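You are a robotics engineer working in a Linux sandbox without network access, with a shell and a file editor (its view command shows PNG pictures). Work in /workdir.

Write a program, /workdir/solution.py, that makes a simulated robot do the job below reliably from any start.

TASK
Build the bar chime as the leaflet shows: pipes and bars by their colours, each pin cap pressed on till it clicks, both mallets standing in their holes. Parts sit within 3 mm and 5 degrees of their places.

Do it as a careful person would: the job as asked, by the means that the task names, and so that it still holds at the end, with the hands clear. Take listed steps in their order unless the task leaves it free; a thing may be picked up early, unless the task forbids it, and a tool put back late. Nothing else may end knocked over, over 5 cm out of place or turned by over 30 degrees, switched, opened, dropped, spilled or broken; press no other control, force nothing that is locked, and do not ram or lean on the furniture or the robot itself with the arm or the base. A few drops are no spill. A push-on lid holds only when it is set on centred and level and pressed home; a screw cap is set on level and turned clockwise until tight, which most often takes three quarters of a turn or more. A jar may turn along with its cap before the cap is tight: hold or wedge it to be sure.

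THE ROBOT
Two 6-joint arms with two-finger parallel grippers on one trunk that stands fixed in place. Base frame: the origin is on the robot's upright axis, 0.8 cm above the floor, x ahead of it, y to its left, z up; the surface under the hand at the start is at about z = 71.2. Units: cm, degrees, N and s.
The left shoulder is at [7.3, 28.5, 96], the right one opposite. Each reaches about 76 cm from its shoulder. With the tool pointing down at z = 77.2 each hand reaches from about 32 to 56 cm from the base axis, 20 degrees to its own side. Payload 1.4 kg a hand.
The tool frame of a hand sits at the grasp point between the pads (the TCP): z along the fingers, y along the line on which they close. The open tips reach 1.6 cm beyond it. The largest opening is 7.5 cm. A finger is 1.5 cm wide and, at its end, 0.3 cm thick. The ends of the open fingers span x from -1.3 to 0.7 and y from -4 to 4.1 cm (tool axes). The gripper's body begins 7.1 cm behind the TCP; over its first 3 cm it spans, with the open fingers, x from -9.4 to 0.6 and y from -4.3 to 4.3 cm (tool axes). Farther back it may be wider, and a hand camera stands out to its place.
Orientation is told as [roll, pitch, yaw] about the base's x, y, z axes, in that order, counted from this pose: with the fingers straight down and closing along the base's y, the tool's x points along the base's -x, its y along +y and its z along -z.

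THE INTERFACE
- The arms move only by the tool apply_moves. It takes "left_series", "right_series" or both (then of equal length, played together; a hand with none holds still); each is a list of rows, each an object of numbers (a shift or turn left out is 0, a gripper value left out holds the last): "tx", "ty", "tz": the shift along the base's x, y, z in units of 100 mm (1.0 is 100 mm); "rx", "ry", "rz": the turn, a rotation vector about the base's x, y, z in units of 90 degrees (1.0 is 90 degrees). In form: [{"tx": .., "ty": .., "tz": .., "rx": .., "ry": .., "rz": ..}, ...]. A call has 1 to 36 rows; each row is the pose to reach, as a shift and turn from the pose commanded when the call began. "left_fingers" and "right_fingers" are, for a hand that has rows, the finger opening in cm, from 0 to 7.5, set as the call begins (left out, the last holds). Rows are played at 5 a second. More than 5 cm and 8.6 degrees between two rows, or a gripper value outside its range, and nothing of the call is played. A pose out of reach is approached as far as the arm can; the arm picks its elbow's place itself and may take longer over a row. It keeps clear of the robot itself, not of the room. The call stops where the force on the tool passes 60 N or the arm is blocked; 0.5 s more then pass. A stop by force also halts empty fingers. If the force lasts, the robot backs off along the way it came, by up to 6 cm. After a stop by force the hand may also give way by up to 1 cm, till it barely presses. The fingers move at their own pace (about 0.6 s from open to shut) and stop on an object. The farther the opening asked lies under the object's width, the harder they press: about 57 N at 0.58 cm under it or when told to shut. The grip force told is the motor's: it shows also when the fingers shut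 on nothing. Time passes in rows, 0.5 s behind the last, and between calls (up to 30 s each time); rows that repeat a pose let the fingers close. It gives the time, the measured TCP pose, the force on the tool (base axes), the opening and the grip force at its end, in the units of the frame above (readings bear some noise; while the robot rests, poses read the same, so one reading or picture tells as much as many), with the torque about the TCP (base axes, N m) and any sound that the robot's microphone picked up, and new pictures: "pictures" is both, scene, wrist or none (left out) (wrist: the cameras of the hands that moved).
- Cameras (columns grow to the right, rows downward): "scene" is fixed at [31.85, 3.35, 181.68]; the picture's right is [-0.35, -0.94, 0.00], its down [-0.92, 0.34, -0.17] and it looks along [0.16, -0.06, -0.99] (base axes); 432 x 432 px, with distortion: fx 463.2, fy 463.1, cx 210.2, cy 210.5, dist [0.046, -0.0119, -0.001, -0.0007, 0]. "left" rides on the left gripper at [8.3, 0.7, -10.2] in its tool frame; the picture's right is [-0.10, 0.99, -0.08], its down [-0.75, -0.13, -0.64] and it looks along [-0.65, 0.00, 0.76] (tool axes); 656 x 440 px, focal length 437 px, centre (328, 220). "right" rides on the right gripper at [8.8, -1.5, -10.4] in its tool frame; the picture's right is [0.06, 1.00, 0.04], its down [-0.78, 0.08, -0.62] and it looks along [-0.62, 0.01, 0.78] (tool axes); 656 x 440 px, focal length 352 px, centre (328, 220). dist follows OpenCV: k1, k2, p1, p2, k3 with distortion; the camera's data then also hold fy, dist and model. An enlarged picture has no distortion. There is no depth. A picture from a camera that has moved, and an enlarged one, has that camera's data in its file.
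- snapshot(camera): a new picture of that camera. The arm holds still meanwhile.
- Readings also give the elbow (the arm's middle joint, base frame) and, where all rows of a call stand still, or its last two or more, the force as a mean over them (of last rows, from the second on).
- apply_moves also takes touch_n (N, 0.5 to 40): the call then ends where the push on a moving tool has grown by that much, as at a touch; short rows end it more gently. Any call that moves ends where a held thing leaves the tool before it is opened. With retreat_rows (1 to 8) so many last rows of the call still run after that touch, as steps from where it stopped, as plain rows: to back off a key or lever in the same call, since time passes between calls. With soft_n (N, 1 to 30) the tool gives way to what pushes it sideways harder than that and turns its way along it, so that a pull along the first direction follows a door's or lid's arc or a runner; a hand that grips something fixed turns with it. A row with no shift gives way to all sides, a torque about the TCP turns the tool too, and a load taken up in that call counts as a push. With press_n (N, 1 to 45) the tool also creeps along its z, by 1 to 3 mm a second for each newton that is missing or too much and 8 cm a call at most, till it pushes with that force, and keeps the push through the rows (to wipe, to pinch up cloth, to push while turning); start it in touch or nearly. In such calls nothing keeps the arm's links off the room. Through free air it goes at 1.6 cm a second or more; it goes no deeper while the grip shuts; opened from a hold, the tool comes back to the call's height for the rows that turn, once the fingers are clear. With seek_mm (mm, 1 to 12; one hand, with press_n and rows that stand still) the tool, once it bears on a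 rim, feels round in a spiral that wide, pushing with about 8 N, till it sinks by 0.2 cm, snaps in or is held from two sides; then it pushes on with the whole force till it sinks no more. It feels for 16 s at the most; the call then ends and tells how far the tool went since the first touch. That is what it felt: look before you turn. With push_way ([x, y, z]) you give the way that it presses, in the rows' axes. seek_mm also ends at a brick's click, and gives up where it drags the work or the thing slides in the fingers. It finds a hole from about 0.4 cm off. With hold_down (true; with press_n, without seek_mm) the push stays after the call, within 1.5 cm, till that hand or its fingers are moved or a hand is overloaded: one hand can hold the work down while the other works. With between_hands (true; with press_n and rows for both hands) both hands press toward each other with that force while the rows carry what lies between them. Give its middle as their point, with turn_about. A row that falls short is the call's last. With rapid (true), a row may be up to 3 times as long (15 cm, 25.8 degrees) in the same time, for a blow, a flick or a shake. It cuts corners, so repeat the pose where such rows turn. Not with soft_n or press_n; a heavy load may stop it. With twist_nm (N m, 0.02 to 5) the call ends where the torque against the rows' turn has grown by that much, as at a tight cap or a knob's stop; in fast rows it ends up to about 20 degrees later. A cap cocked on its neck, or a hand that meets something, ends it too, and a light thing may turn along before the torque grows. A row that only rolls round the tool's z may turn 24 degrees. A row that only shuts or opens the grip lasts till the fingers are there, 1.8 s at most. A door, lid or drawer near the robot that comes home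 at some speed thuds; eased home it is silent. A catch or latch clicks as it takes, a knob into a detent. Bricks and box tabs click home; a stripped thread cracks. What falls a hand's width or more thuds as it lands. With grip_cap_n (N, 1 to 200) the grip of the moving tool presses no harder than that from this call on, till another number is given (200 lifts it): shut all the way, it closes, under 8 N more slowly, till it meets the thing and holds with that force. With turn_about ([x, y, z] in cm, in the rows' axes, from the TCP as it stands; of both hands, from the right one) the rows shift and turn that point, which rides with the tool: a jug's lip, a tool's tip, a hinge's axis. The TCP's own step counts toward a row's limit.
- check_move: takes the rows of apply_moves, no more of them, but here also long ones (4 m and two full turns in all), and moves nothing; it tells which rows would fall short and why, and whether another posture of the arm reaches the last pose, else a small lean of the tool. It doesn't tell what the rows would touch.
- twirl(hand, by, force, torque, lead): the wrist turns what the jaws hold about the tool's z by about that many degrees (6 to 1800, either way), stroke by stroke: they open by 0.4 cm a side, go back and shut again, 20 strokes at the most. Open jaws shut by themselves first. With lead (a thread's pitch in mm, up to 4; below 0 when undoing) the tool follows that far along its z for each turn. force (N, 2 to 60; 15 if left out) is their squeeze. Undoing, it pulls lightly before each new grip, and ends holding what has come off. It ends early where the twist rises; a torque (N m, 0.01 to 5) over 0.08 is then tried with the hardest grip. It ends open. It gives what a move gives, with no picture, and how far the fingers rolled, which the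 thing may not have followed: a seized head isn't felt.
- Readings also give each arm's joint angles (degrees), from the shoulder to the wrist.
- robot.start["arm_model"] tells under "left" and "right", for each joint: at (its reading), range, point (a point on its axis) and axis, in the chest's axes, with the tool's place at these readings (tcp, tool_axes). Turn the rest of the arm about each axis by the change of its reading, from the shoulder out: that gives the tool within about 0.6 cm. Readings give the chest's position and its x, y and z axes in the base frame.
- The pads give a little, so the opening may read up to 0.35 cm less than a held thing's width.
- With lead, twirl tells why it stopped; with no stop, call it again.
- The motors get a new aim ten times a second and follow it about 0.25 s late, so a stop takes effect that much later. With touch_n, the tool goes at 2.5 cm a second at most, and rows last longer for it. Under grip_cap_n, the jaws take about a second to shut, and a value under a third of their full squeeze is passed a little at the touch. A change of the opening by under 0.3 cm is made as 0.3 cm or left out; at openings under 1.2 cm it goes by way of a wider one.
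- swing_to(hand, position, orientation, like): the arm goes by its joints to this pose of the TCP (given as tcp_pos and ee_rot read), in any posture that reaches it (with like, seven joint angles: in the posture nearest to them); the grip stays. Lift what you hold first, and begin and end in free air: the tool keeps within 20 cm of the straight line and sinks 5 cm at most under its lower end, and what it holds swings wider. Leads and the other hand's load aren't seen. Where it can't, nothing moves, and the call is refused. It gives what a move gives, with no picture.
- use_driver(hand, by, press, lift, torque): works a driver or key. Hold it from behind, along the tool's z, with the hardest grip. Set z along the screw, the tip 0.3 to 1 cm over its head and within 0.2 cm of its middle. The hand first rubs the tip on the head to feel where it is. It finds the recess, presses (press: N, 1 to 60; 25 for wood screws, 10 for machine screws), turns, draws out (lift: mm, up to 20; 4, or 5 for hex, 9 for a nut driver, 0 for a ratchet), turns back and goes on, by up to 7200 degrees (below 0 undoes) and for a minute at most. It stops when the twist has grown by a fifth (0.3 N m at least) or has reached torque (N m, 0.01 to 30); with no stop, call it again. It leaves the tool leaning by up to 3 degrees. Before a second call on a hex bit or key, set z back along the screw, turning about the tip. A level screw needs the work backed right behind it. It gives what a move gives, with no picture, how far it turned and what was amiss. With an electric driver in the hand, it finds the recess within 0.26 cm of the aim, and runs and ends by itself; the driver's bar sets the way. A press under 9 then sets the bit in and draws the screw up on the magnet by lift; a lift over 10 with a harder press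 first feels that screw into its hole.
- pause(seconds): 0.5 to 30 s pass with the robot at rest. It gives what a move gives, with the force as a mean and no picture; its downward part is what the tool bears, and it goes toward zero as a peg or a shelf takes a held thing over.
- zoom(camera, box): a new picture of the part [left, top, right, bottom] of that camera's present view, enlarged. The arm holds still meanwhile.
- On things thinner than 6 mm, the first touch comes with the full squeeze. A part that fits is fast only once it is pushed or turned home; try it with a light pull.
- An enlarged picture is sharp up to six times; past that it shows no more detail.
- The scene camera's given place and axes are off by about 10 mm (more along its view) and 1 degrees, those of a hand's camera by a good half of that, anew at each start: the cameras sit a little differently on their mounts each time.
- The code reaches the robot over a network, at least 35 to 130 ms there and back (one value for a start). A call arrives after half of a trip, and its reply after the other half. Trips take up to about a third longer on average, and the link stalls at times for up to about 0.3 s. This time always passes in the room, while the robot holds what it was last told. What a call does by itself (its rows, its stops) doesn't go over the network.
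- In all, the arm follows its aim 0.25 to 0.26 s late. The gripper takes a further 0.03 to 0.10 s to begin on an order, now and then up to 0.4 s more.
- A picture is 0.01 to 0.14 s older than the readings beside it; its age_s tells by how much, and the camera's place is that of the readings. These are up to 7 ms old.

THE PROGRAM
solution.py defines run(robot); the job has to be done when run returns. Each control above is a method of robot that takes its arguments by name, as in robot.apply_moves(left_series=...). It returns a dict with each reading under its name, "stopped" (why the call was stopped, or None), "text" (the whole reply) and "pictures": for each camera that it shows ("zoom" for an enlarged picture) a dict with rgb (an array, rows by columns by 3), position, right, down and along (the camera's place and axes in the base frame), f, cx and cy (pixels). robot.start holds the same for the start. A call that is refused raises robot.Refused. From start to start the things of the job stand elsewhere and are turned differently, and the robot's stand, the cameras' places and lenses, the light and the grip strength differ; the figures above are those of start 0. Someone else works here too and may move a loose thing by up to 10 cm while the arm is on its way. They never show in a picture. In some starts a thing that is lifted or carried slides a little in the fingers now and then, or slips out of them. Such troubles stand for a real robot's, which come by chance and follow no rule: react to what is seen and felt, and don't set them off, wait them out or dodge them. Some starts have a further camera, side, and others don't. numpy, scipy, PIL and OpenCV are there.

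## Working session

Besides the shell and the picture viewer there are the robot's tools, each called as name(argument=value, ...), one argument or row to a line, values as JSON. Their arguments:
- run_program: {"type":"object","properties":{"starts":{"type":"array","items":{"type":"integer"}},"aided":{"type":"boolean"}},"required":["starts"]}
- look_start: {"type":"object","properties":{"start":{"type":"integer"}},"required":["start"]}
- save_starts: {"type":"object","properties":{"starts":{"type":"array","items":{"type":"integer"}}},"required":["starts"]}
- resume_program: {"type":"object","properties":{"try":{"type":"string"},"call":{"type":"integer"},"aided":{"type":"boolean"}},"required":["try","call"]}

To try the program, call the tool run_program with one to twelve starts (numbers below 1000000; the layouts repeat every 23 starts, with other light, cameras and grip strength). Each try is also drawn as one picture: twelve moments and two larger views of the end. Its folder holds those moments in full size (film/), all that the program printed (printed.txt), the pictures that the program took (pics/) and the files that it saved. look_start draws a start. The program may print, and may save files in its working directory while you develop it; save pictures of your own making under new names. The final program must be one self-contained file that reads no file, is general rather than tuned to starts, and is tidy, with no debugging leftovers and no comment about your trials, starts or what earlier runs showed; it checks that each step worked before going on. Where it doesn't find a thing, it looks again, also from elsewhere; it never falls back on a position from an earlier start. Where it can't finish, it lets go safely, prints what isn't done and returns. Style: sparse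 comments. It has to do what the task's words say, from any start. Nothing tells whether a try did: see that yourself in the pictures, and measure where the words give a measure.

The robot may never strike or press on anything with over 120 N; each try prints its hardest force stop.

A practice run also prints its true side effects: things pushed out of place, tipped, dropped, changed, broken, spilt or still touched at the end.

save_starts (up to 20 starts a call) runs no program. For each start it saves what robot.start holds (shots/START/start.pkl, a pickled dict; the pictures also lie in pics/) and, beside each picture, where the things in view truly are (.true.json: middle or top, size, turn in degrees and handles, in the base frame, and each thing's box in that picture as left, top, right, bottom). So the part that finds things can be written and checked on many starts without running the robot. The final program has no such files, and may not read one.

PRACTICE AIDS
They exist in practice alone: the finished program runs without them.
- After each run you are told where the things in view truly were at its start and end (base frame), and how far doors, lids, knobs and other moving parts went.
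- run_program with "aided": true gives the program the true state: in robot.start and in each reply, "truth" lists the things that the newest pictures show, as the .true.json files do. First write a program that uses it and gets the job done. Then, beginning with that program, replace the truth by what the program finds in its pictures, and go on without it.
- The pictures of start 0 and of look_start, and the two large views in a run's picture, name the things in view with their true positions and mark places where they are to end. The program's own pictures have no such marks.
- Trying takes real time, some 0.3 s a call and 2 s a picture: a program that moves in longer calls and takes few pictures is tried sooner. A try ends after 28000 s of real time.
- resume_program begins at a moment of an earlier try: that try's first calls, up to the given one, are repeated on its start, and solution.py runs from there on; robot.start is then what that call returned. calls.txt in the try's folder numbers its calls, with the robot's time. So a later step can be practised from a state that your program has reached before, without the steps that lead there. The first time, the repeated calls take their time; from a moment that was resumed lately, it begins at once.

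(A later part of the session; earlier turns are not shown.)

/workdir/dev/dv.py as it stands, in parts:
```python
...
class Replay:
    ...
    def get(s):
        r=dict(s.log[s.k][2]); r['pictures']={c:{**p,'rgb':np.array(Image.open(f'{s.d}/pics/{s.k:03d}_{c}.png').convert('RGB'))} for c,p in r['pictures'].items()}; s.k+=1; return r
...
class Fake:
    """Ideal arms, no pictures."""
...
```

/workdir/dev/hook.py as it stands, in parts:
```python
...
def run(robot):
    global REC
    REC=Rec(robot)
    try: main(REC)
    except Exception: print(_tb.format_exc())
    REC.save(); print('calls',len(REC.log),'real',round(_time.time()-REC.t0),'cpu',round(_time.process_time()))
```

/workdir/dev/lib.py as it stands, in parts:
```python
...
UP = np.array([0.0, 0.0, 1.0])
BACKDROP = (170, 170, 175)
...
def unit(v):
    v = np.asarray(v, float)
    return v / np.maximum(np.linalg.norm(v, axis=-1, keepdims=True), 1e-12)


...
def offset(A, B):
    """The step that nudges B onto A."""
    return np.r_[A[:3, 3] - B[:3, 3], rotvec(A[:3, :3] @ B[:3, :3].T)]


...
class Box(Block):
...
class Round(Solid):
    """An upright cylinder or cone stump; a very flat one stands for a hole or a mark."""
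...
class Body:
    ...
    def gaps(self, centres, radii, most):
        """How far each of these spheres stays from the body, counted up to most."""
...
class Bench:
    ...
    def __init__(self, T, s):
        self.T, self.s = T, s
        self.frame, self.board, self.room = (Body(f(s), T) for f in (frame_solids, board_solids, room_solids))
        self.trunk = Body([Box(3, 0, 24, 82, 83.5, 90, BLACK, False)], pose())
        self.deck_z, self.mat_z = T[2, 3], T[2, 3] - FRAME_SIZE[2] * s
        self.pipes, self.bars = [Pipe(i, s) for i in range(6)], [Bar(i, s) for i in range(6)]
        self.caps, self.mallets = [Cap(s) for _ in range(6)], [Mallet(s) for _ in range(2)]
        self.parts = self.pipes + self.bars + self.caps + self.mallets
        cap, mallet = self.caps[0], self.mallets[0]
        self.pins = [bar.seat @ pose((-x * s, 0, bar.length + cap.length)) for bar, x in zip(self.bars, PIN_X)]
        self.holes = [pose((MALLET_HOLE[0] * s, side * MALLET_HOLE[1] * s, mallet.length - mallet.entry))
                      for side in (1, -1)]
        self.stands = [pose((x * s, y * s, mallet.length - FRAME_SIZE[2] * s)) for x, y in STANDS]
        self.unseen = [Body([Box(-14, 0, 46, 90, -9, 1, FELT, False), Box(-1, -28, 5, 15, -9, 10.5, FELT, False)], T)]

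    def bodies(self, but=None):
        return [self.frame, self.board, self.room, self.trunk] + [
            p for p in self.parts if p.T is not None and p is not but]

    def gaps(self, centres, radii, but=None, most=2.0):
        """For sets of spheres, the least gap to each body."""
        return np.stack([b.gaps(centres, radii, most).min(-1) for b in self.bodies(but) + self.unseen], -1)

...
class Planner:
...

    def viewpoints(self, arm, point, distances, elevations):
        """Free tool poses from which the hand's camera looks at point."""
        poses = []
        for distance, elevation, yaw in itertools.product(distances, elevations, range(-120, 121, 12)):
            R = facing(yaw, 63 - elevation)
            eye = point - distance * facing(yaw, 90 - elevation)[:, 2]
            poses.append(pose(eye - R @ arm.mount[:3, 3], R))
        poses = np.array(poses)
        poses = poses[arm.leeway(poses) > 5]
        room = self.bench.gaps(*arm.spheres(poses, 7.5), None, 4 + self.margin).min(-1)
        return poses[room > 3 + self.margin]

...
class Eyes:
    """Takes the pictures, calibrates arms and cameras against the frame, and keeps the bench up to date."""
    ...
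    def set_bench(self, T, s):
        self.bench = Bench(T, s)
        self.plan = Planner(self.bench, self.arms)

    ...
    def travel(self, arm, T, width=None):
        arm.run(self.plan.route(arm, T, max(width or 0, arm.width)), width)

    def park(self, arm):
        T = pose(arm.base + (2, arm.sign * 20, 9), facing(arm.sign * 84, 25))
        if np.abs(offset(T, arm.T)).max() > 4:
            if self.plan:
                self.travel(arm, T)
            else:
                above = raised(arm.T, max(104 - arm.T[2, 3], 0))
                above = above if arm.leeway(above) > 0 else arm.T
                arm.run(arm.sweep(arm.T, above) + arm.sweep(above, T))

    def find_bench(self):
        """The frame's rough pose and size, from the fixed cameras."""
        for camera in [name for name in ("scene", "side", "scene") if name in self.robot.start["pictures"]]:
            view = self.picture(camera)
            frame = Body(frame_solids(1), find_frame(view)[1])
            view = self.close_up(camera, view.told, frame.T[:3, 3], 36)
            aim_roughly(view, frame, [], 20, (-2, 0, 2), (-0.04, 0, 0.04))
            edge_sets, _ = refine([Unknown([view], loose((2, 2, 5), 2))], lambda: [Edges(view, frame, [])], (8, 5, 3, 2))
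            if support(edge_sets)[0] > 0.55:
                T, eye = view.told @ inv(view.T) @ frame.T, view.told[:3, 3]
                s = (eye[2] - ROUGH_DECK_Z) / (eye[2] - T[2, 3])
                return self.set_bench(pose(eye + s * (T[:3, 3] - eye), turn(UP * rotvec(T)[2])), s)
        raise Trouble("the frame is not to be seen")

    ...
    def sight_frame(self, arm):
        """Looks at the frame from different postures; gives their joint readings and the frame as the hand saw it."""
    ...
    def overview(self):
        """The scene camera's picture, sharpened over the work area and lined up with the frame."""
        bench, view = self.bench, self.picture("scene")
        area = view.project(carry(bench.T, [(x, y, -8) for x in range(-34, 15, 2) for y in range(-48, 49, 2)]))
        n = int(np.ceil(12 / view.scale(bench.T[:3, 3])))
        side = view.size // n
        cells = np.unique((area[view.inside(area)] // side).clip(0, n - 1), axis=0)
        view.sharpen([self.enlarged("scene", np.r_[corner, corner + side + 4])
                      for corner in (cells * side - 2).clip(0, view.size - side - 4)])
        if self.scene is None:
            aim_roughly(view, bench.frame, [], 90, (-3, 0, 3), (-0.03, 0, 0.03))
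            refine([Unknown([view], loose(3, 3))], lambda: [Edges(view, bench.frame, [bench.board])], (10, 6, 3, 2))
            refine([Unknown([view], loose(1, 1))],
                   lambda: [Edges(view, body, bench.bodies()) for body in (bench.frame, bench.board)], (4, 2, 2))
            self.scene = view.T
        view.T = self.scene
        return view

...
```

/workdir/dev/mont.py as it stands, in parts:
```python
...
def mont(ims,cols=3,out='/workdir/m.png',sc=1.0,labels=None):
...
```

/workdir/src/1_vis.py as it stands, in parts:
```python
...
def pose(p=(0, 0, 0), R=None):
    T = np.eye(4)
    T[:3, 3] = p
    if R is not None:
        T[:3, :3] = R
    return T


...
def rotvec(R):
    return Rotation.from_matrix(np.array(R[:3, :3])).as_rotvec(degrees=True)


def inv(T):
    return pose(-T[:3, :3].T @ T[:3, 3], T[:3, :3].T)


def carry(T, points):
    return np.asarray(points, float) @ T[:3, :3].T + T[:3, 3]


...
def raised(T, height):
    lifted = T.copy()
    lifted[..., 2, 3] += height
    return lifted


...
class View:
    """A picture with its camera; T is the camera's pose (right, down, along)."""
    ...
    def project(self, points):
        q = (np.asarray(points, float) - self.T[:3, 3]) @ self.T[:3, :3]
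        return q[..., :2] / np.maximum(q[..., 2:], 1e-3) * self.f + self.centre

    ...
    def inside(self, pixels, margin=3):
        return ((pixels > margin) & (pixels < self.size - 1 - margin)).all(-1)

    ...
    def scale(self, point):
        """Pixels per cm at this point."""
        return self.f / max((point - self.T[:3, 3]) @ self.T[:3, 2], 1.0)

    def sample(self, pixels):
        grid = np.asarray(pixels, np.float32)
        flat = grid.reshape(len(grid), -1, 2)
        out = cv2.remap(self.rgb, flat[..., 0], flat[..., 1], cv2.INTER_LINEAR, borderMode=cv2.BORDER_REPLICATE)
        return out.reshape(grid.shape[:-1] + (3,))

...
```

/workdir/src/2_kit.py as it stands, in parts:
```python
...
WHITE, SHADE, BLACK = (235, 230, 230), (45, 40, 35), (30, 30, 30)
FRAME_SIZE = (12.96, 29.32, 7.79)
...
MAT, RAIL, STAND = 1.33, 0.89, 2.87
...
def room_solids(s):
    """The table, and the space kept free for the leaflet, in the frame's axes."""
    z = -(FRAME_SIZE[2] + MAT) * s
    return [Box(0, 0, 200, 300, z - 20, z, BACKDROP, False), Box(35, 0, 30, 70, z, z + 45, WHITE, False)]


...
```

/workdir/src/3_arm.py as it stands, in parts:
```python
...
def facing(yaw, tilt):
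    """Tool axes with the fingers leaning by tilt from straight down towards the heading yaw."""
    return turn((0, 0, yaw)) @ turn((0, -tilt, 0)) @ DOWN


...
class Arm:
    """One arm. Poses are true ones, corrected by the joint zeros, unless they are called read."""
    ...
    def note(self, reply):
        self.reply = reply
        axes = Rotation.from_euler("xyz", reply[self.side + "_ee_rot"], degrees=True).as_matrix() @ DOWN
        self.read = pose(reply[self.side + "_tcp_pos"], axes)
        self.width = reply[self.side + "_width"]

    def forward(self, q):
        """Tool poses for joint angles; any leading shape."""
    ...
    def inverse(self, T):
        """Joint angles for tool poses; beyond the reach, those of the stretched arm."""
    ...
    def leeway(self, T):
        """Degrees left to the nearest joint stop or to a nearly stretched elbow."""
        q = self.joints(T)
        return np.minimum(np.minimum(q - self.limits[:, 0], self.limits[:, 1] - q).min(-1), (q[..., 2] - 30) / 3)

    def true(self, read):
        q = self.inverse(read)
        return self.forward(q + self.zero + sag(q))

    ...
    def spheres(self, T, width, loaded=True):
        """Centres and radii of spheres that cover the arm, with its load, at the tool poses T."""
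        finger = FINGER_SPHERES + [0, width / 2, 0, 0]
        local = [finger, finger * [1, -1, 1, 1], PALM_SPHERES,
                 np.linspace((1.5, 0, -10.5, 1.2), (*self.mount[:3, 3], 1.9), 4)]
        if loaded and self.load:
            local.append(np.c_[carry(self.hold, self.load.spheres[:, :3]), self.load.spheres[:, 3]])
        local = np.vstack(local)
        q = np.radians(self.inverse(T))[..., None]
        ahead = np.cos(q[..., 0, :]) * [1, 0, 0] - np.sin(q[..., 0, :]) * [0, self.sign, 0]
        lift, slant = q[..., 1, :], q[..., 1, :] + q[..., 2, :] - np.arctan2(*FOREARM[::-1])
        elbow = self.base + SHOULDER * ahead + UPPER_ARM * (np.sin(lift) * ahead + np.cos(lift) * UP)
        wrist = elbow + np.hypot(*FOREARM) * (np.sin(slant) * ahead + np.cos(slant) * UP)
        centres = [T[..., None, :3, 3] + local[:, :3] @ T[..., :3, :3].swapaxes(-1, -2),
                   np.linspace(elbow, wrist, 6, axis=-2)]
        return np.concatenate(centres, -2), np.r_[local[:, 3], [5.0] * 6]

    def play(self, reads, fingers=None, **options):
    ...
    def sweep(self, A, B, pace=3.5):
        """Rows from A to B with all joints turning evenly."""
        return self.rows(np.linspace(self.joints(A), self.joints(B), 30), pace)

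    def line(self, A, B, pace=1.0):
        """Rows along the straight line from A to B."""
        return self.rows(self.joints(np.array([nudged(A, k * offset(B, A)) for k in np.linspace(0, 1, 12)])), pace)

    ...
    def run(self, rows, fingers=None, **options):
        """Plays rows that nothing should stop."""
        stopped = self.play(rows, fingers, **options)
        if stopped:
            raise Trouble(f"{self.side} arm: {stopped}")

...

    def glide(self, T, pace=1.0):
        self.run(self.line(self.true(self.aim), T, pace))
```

View /workdir/m.png

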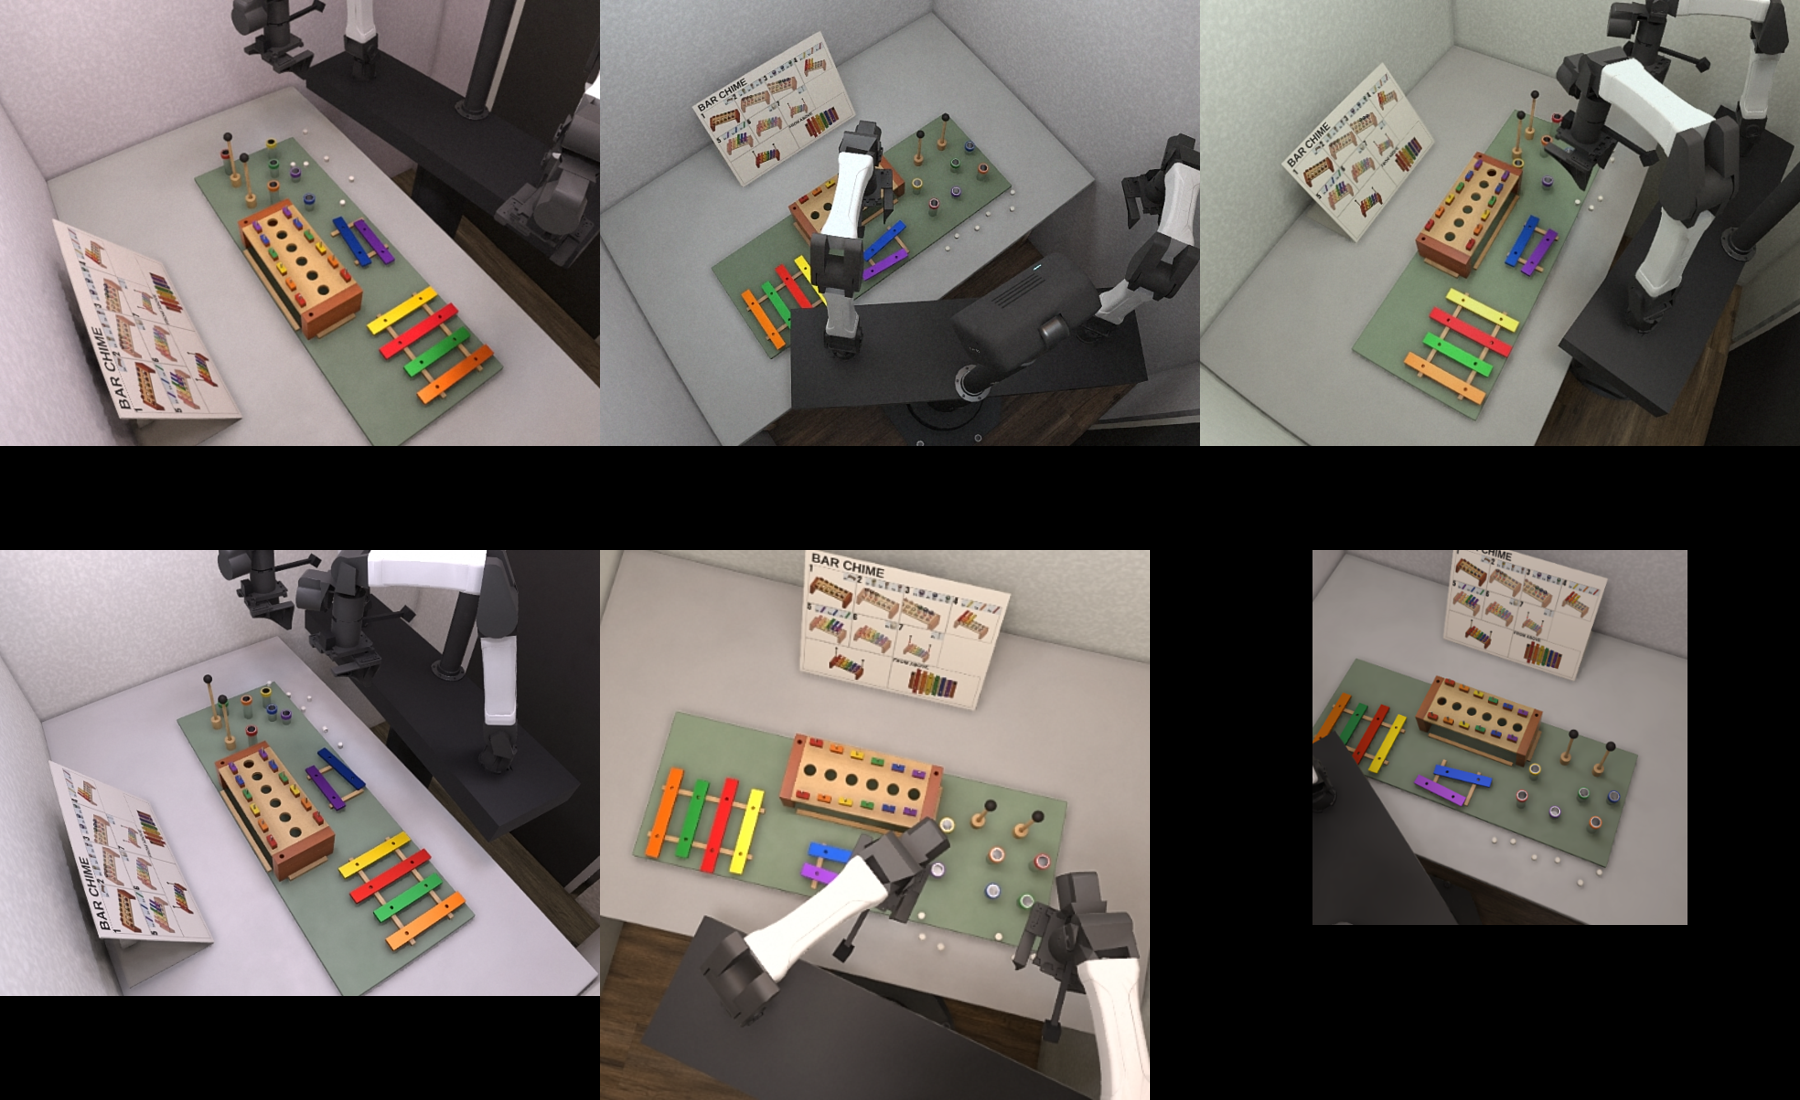

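```bash
cd /workdir && cat src/*.py > dev/lib.py && cd dev && cat u3.py | head -40; python3 -c "
import pickle
c=pickle.load(open('cal7.pkl','rb')); print(type(c), c[0].keys() if hasattr(c[0],'keys') else c[0])"; cat mont.py | head -30
```

```text
from dv import *
Arm.play=fake_play
OUT=pickle.load(open('cal7.pkl','rb'))
class Stop(Exception): pass
def stop(*a): raise Stop
for i in (0,6,7,11):
    t0=time.time(); J=Eyes(Fake(i)); J.look=lambda a:print('  ',a.T[:3,3],a.inverse(a.T).round()) if i==0 else 0; J.fit_mount=stop
    for a in J.arms: J.park(a)
    print(a.inverse(a.T))
    J.set_bench(OUT[i]['F'],OUT[i]['s']); J.plan.margin=2
    for a in J.arms:
        try: J.sight_frame(a)
        except Stop: J.park(a)
    print(i,J.robot.rows,time.time()-t0)
<class 'dict'> dict_keys(['F', 's', 'st', 'zero', 'mount', 'obs', 'fm'])
import sys,pickle,numpy as np,cv2
from PIL import Image
def mont(ims,cols=3,out='/workdir/m.png',sc=1.0,labels=None):
    ims=[np.ascontiguousarray(i) for i in ims]
    if sc!=1: ims=[cv2.resize(i,None,fx=sc,fy=sc,interpolation=cv2.INTER_AREA if sc<1 else cv2.INTER_CUBIC) for i in ims]
    h=max(i.shape[0] for i in ims); w=max(i.shape[1] for i in ims)
    rows=(len(ims)+cols-1)//cols
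    W=np.zeros((rows*h,cols*w,3),np.uint8)
    for k,i in enumerate(ims):
        if i.ndim==2: i=np.dstack([i]*3)
        i=i.copy()
        if labels: cv2.putText(i,str(labels[k]),(3,14),0,0.5,(255,255,0),1)
        W[k//cols*h:k//cols*h+i.shape[0],k%cols*w:k%cols*w+i.shape[1]]=i
    Image.fromarray(W).save(out)
if __name__=='__main__':
    L=pickle.load(open(sys.argv[1],'rb'))
    idx=eval(sys.argv[2]) if len(sys.argv)>2 else range(len(L))
    mont([L[i]['pic']['rgb'] for i in idx],int(sys.argv[3]) if len(sys.argv)>3 else 3,sc=float(sys.argv[4]) if len(sys.argv)>4 else 1,labels=[f"{i} {L[i]['tag']}" for i in idx])
```

```bash
cd /workdir/dev && cat > w1.py <<'E'
from dv import *
OUT=pickle.load(open('cal7.pkl','rb'))
ims=[]
for i in range(12):
    S=pickle.load(open(f'/workdir/shots/{i}/start.pkl','rb')); F=OUT[i]['F']; s=OUT[i]['s']
    c=0.4
    xs,ys=np.meshgrid(np.arange(60,-70,-c),np.arange(80,-90,-c),indexing='ij')
    g=carry(F,np.stack([xs,ys,0*xs-9.1*s],-1))
    im=np.zeros(xs.shape+(3,),np.uint8)
    for cam in ('scene','side'):
        if cam in S['pictures']:
            v=View(S['pictures'][cam]); p=v.project(g); m=v.inside(p); im[m]=v.sample(p)[m]
    px=lambda P:(int((80-carry(inv(F),P)[1])/c),int((60-carry(inv(F),P)[0])/c))
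    for y in (-70,-60,-50): cv2.line(im,(int((80-y)/c),0),(int((80-y)/c),20),(255,0,0))
    for b in ((6,30,96),(6,-30,96)): cv2.circle(im,px(b),4,(0,255,255),-1)
    try:
        L=pickle.load(open(f'/workdir/runs/008_start{i}/rec.pkl','rb'))
        r=L[-1][2]
        if r.get('stopped'):
            a=Arm(Fake(i),'right'); a.note(r); w=a.spheres(a.read,7.5)[0][-1]
            cv2.circle(im,px(w),int(5/c),(255,0,255),1); cv2.circle(im,px(a.read[:3,3]),3,(255,0,255),-1); print(i,carry(inv(F),w),carry(inv(F),a.read[:3,3]))
    except FileNotFoundError: pass
    print(i,'bases',carry(inv(F),(6,30,96)),carry(inv(F),(6,-30,96)),rotvec(F)[2])
    ims.append(im)
mont(ims,4,labels=range(12))
E
python3 w1.py
```

```text
0 bases [-42.74  34.51  16.59] [-56.92 -23.8   16.59] 13.663061301460603
1 bases [-49.28  21.73  15.36] [-49.32 -38.27  15.36] 0.03698707094574499
2 bases [-54.69  19.5   14.8 ] [-46.55 -39.94  14.8 ] -7.800163966661185
3 [-37.72 -55.47  47.7 ] [-35.39 -54.23  23.47]
3 bases [-48.93  18.76  16.03] [-53.05 -41.1   16.03] 3.9346843650991468
4 bases [-41.12  32.15  16.02] [-56.2  -25.92  16.02] 14.560009829522864
5 bases [-43.31  32.75  14.44] [-55.74 -25.95  14.44] 11.95124651759089
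6 [-54.1  -54.24  46.76] [-49.07 -56.26  23.  ]
6 bases [-32.58  23.19  14.09] [-67.41 -25.67  14.09] 35.478869117962795
7 [-32.63 -57.97  46.14] [-29.71 -54.88  22.23]
7 bases [-44.61  10.57  15.04] [-54.94 -48.54  15.04] 9.915302507104728
8 bases [-47.29  26.51  15.68] [-53.02 -33.21  15.68] 5.481025217189212
9 [-43.36 -54.13  48.43] [-41.56 -56.05  24.14]
9 bases [-44.2   21.57  15.97] [-52.85 -37.8   15.97] 8.29282822201673
10 [-37.22 -54.93  47.56] [-34.74 -54.86  23.29]
10 bases [-45.13  20.09  15.07] [-50.3  -39.69  15.07] 4.942559523576677
11 bases [-32.38  33.6   16.38] [-62.51 -18.29  16.38] 30.137139081042513
```

View /workdir/m.png

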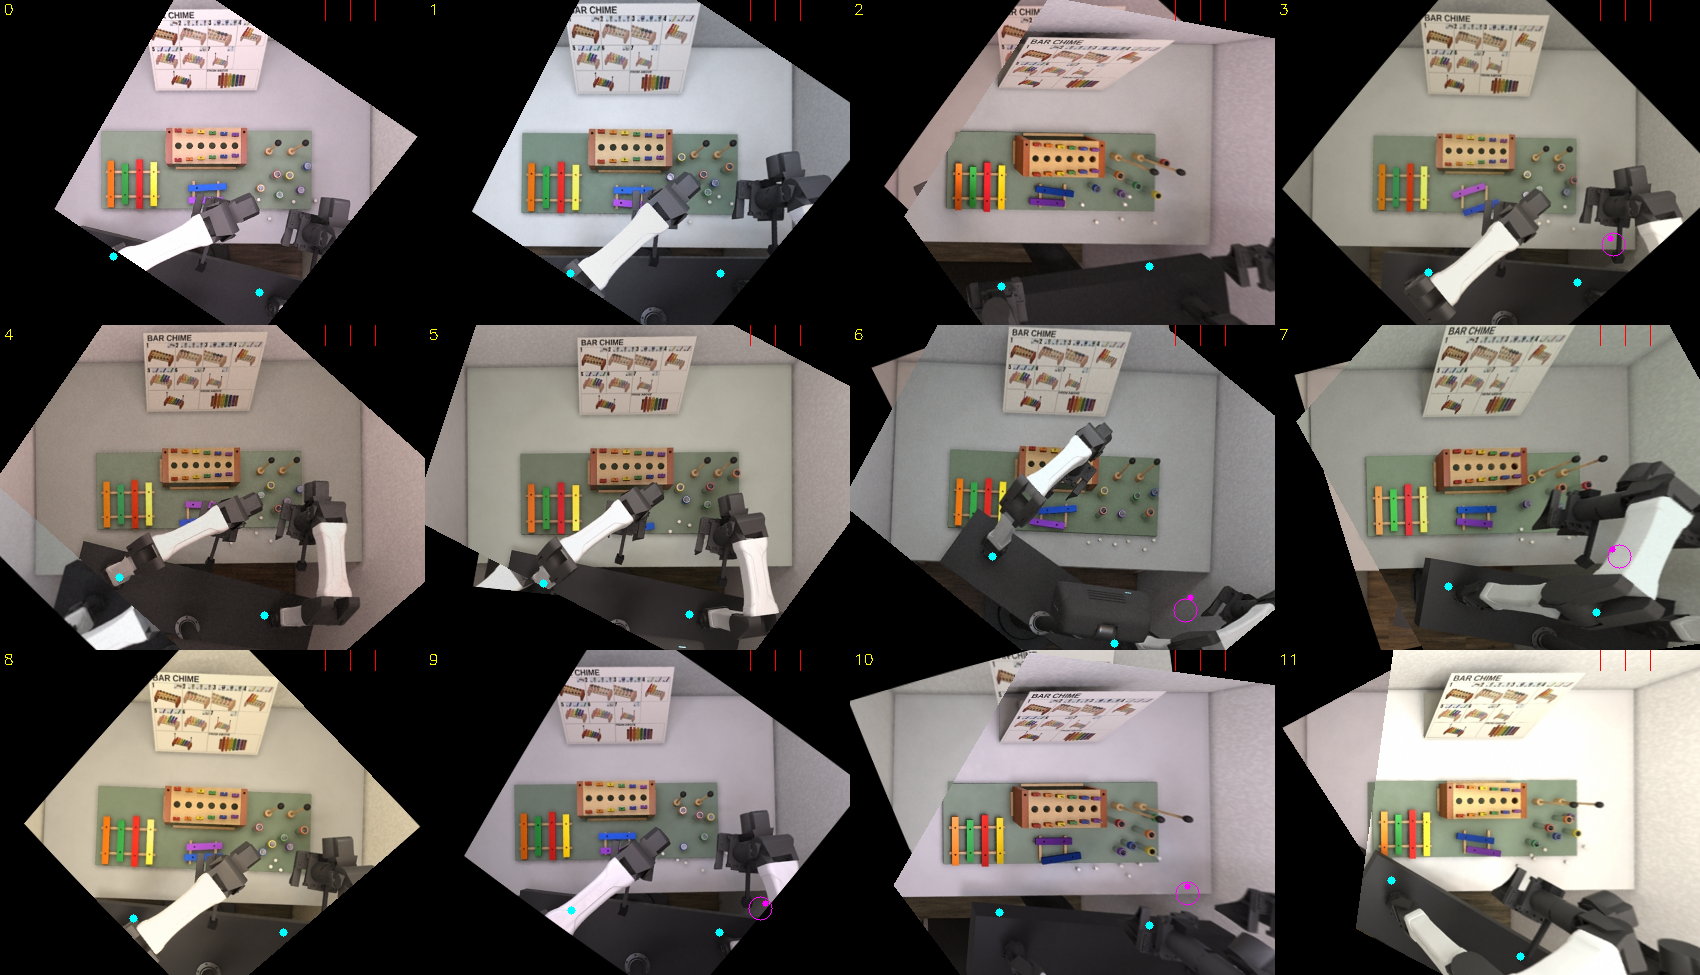

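```bash
cd /workdir/dev && cat > w2.py <<'E'
from dv import *
OUT=pickle.load(open('cal7.pkl','rb'))
for i in (3,7,9,10,8,1):
    F=OUT[i]['F']; a=Arm(Fake(i),'right')
    T = pose(a.base + (2, a.sign * 20, 9), facing(a.sign * 84, 25))
    above = raised(a.T, max(104 - a.T[2, 3], 0))
    rows=np.array(a.sweep(a.T, above) + a.sweep(above, T))
    w=carry(inv(F),a.spheres(rows,7.5)[0][:,-1])
    print(i,len(rows),'wrist y',w[4:,1].round(0),'\n  q0',a.inverse(rows)[4:,0].round(0))
ims=[]
for i,cam in ((10,'side'),(7,'side'),(6,'side'),(11,'side'),(4,'side'),(2,'side')):
    R=Fake(i); v=View(R.start['pictures'][cam]); im=np.clip(v.rgb*1.4,0,255).astype(np.uint8).copy()
    for side in ('left','right'):
        a=Arm(R,side); a.zero=OUT[i]['zero'][side] if isinstance(OUT[i]['zero'],dict) else OUT[i]['zero'][side=='right']
        c,r=a.spheres(a.T,7.5)
        for p,rr in zip(c,r):
            if rr>1: cv2.circle(im,tuple(v.project(p).astype(int).tolist()),int(rr*v.scale(p)),(0,255,255),1)
    for z in (90,110,130,150): cv2.circle(im,tuple(v.project(np.array([-3.,0,z])).astype(int).tolist()),int(3*v.scale(np.array([-3.,0,z]))),(255,0,255),1)
    ims.append(im)
mont(ims,3)
E
python3 w2.py
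```

```text
3 19 wrist y [-37. -40. -44. -47. -50. -52. -54. -56. -57. -57. -57. -57. -56. -55. -55.] 
  q0 [ 11.   5.  -1.  -8. -16. -23. -30. -38. -45. -53. -60. -68. -75. -81. -84.]
7 21 wrist y [-39. -42. -45. -49. -52. -55. -58. -60. -62. -64. -65. -65. -65. -65. -64. -63. -62.] 
  q0 [ 27.  22.  16.   9.   3.  -4. -11. -19. -26. -33. -41. -49. -57. -65. -74. -81. -84.]
9 19 wrist y [-36. -39. -43. -46. -48. -51. -52. -54. -54. -55. -55. -54. -53. -52. -52.] 
  q0 [ 11.   5.  -1.  -8. -15. -23. -30. -38. -45. -53. -60. -68. -75. -81. -84.]
10 19 wrist y [-36. -39. -42. -46. -48. -51. -53. -55. -56. -56. -56. -56. -55. -54. -53.] 
  q0 [ 12.   7.  -0.  -7. -14. -21. -29. -36. -44. -52. -60. -67. -75. -81. -84.]
8 19 wrist y [-32. -35. -38. -41. -44. -46. -47. -48. -49. -49. -49. -49. -48. -47. -47.] 
  q0 [  8.   2.  -5. -12. -19. -26. -34. -41. -48. -55. -62. -69. -76. -82. -84.]
1 18 wrist y [-36. -39. -42. -45. -48. -50. -51. -52. -53. -53. -53. -53. -52. -52.] 
  q0 [  5.  -1.  -8. -16. -23. -31. -38. -46. -53. -61. -68. -75. -81. -84.]
```

View /workdir/m.png

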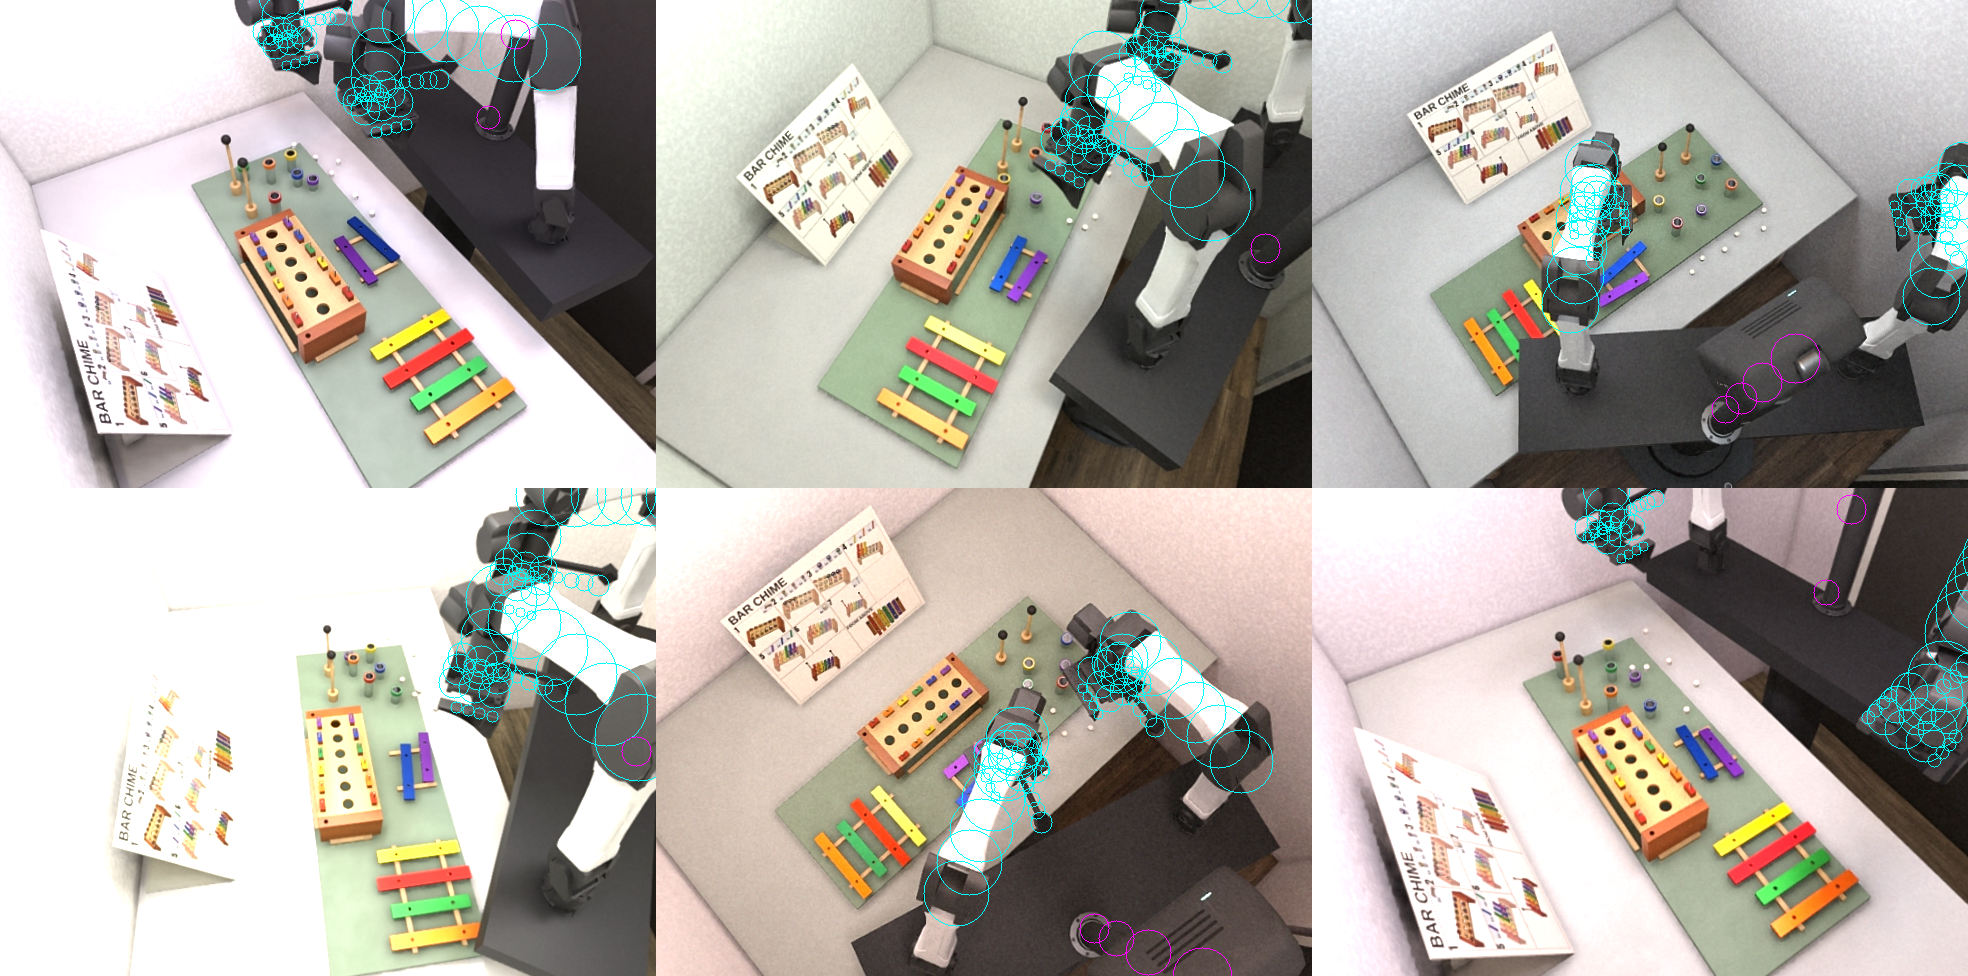

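```bash
cd /workdir
python3 - <<'E'
import re
def sub(f,a,b,n=1):
    s=open(f).read(); assert s.count(a)>=1,(f,a); open(f,'w').write(s.replace(a,b,n))
sub('src/2_kit.py','''    """The table, and the space kept free for the leaflet, in the frame's axes."""
    z = -(FRAME_SIZE[2] + MAT) * s
    return [Box(0, 0, 200, 300, z - 20, z, BACKDROP, False), Box(35, 0, 30, 70, z, z + 45, WHITE, False)]
''','''    """The table, and the space kept free for the leaflet and the side walls, in the frame's axes."""
    z = -(FRAME_SIZE[2] + MAT) * s
    return ([Box(0, 0, 200, 300, z - 20, z, BACKDROP, False), Box(35, 0, 30, 70, z, z + 45, WHITE, False)]
            + [Box(0, y, 300, 40, z, z + 100, BACKDROP, False) for y in (-81, 81)])
''')
sub('src/3_arm.py','''        centres = [T[..., None, :3, 3] + local[:, :3] @ T[..., :3, :3].swapaxes(-1, -2),
                   np.linspace(elbow, wrist, 6, axis=-2)]
        return np.concatenate(centres, -2), np.r_[local[:, 3], [5.0] * 6]
''','''        knuckle = q[..., 1:4, :].sum(-2) - 0.55
        motor = wrist + 8.7 * (np.sin(knuckle) * ahead + np.cos(knuckle) * UP)
        centres = [T[..., None, :3, 3] + local[:, :3] @ T[..., :3, :3].swapaxes(-1, -2),
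                   np.linspace(elbow, wrist, 6, axis=-2), motor[..., None, :]]
        return np.concatenate(centres, -2), np.r_[local[:, 3], [5.0] * 7]
''')
sub('src/3_arm.py','''SHAKE = ''','''FOLDED = (-26, 109, 72, 90, 0)
SHAKE = ''')
sub('src/3_arm.py','''    def glide(self, T, pace=1.0):
        self.run(self.line(self.true(self.aim), T, pace))
''','''    def glide(self, T, pace=1.0):
        self.run(self.line(self.true(self.aim), T, pace))

    def fold(self):
        """Draws the arm in over its own base."""
        above = raised(self.T, max(104 - self.T[2, 3], 0))
        above = above if self.leeway(above) > 0 else self.T
        folded = self.forward([min(self.inverse(above)[0], 30), *FOLDED])
        self.run(self.sweep(self.T, above) + self.sweep(above, folded))
''')
sub('src/4_bench.py','''Body([Box(3, 0, 24, 82, 83.5, 90, BLACK, False)], pose())''','''Body([Box(3, 0, 24, 82, 83.5, 90, BLACK), Round(-4, 0, 4, 90, 160, BLACK)], pose())''')
sub('src/4_bench.py','''    def bodies(self, but=None):''','''    def area(self):
        """Points all over the part of the table where things may lie."""
        return carry(self.T, [(x, y, -8) for x in range(-34, 15, 2) for y in range(-48, 49, 2)])

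    def bodies(self, but=None):''')
sub('src/5_plan.py','''    def viewpoints(self''','''    def berth(self, arm, eye):
        """The folded pose that hides the least of the table from a camera at eye."""
        headings = np.arange(-90, 61, 10)
        poses = arm.forward([(heading, *FOLDED) for heading in headings])
        centres, radii = arm.spheres(poses, 7.5)
        room = self.bench.room.gaps(centres, radii, 1 + self.margin).min(-1)
        ahead = (centres - eye) @ unit(self.bench.area() - eye).T
        hidden = (np.sum((centres - eye) ** 2, -1)[..., None] - ahead ** 2 < (radii[:, None] + 2) ** 2).any(1).mean(1)
        return poses[np.argmax(np.minimum.accumulate(room[::-1])[::-1] - hidden - np.abs(headings - 20) / 1e4)]

    def viewpoints(self''')
s=open('src/6_job.py').read()
a=s.index('    def park('); b=s.index('    def find_bench')
s=s[:a]+'''    def park(self, arm):
        T = self.plan.berth(arm, np.array(self.robot.start["pictures"]["scene"]["position"]))
        if np.abs(offset(T, arm.T)).max() > 4:
            self.travel(arm, T)

'''+s[b:]
s=s.replace('view.project(carry(bench.T, [(x, y, -8) for x in range(-34, 15, 2) for y in range(-48, 49, 2)]))','view.project(bench.area())')
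open('src/6_job.py','w').write(s)
sub('src/5_plan.py','room = self.bench.room.gaps(centres, radii, 1 + self.margin).min(-1)','room = self.bench.room.gaps(centres, radii, 2 + self.margin).min(-1)')
sub('dev/hook.py',"'cpu',round(_time.process_time()))","'cpu',round(_time.process_time()),'MB',__import__('resource').getrusage(0).ru_maxrss//1000)")
sub('dev/m1.py','J.park(a)','a.fold()')
E
mv src/6_job.py src/6_eyes.py
cat > dev/ed.py <<'E'
def sub(f,a,b,n=1):
    f='/workdir/'+f; s=open(f).read(); assert s.count(a)>=1,(f,a); open(f,'w').write(s.replace(a,b,n))
def between(f,a,b,new):
    f='/workdir/'+f; s=open(f).read(); i=s.index(a); j=s.index(b,i+1) if b else len(s); open(f,'w').write(s[:i]+new+s[j:])
E
cat src/*.py > dev/lib.py; cd dev; cat > u3.py <<'E'
from dv import *
import resource
Arm.play=fake_play
OUT=pickle.load(open('cal7.pkl','rb'))
class Stop(Exception): pass
def stop(*a): raise Stop
for i in range(12):
    t0=time.time(); J=Eyes(Fake(i)); J.look=lambda a:0; J.fit_mount=stop
    for a in J.arms: a.fold()
    J.set_bench(OUT[i]['F'],OUT[i]['s']); J.plan.margin=2
    c=[float(J.bench.room.gaps(*a.spheres(a.T,7.5),20).min().round(1)) for a in J.arms]
    for a in J.arms:
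        try: J.sight_frame(a)
        except Stop: J.park(a)
    print(i,c,[a.inverse(a.T)[0].round() for a in J.arms],J.robot.rows,round(time.time()-t0,1),resource.getrusage(0).ru_maxrss//1000)
E
python3 u3.py
```

```text
Still running in the background as job /tmp/bash_jobs.1000/2b2b2d9b0e23 (pid 3055).
```

```bash
cat /tmp/bash_jobs.1000/2b2b2d9b0e23/stdout /tmp/bash_jobs.1000/2b2b2d9b0e23/stderr; top -bn1 | head -15; free -m
```

```text
top - 04:03:07 up  9:36,  0 users,  load average: 1.00, 0.99, 1.67
Tasks: 84 total, 2 running, 82 sleep, 0 d-sleep, 0 stopped, 0 zombie
%Cpu(s): 50.0 us,  0.0 sy,  0.0 ni, 50.0 id,  0.0 wa,  0.0 hi,  0.0 si,  0.0 st 
MiB Mem :   3984.7 total,   3601.0 free,    413.1 used,    189.3 buff/cache     
MiB Swap:      0.0 total,      0.0 free,      0.0 used.   3571.6 avail Mem 

  PID USER      PR  NI    VIRT    RES    SHR S  %CPU  %MEM     TIME+ COMMAND
 3063 agent     20   0  523596 119016  54324 R  98.9   2.9  10:19.54 python3.13
    1 root      10 -10   65516  13288  10016 S   0.0   0.3   1:58.41 process_a+
    2 root      20   0       0      0      0 S   0.0   0.0   0:00.00 kthreadd
    3 root      20   0       0      0      0 S   0.0   0.0   0:00.00 pool_work+
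    4 root       0 -20       0      0      0 I   0.0   0.0   0:00.00 kworker/R+
    5 root       0 -20       0      0      0 I   0.0   0.0   0:00.00 kworker/R+
    6 root       0 -20       0      0      0 I   0.0   0.0   0:00.00 kworker/R+
    7 root       0 -20       0      0      0 I   0.0   0.0   0:00.00 kworker/R+
               total        used        free      shared  buff/cache   available
Mem:            3984         413        3601          13         189        3571
Swap:              0           0           0
```

```bash
kill -- -$(cat /tmp/bash_jobs.1000/2b2b2d9b0e23/pid); cd /workdir/dev; python3 -c "
from ed import *
sub('src/5_plan.py','lengths[blocked] = 0','lengths[blocked[::-1]] = 0')"; cat ../src/*.py > lib.py; timeout 200 python3 -u u3.py
```

```text
0 [14.9, 20.0] [np.float64(-40.0), np.float64(40.0)] 229 1.0 156
1 [20.0, 16.3] [np.float64(-60.0), np.float64(-10.0)] 236 0.9 156
2 [20.0, 14.2] [np.float64(60.0), np.float64(-10.0)] 221 0.9 156
3 [20.0, 13.3] [np.float64(60.0), np.float64(10.0)] 213 0.9 156
4 [17.1, 20.0] [np.float64(40.0), np.float64(20.0)] 215 0.8 156
5 [16.8, 20.0] [np.float64(50.0), np.float64(20.0)] 222 0.7 156
6 [20.0, 10.5] [np.float64(-70.0), np.float64(10.0)] 255 0.8 156
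7 [20.0, 4.2] [np.float64(-90.0), np.float64(10.0)] 230 0.7 156
8 [20.0, 20.0] [np.float64(60.0), np.float64(-10.0)] 223 0.8 156
9 [20.0, 17.3] [np.float64(-70.0), np.float64(0.0)] 223 0.7 156
10 [20.0, 14.7] [np.float64(-70.0), np.float64(-10.0)] 234 0.8 156
11 [14.1, 20.0] [np.float64(-40.0), np.float64(20.0)] 220 0.9 156
```

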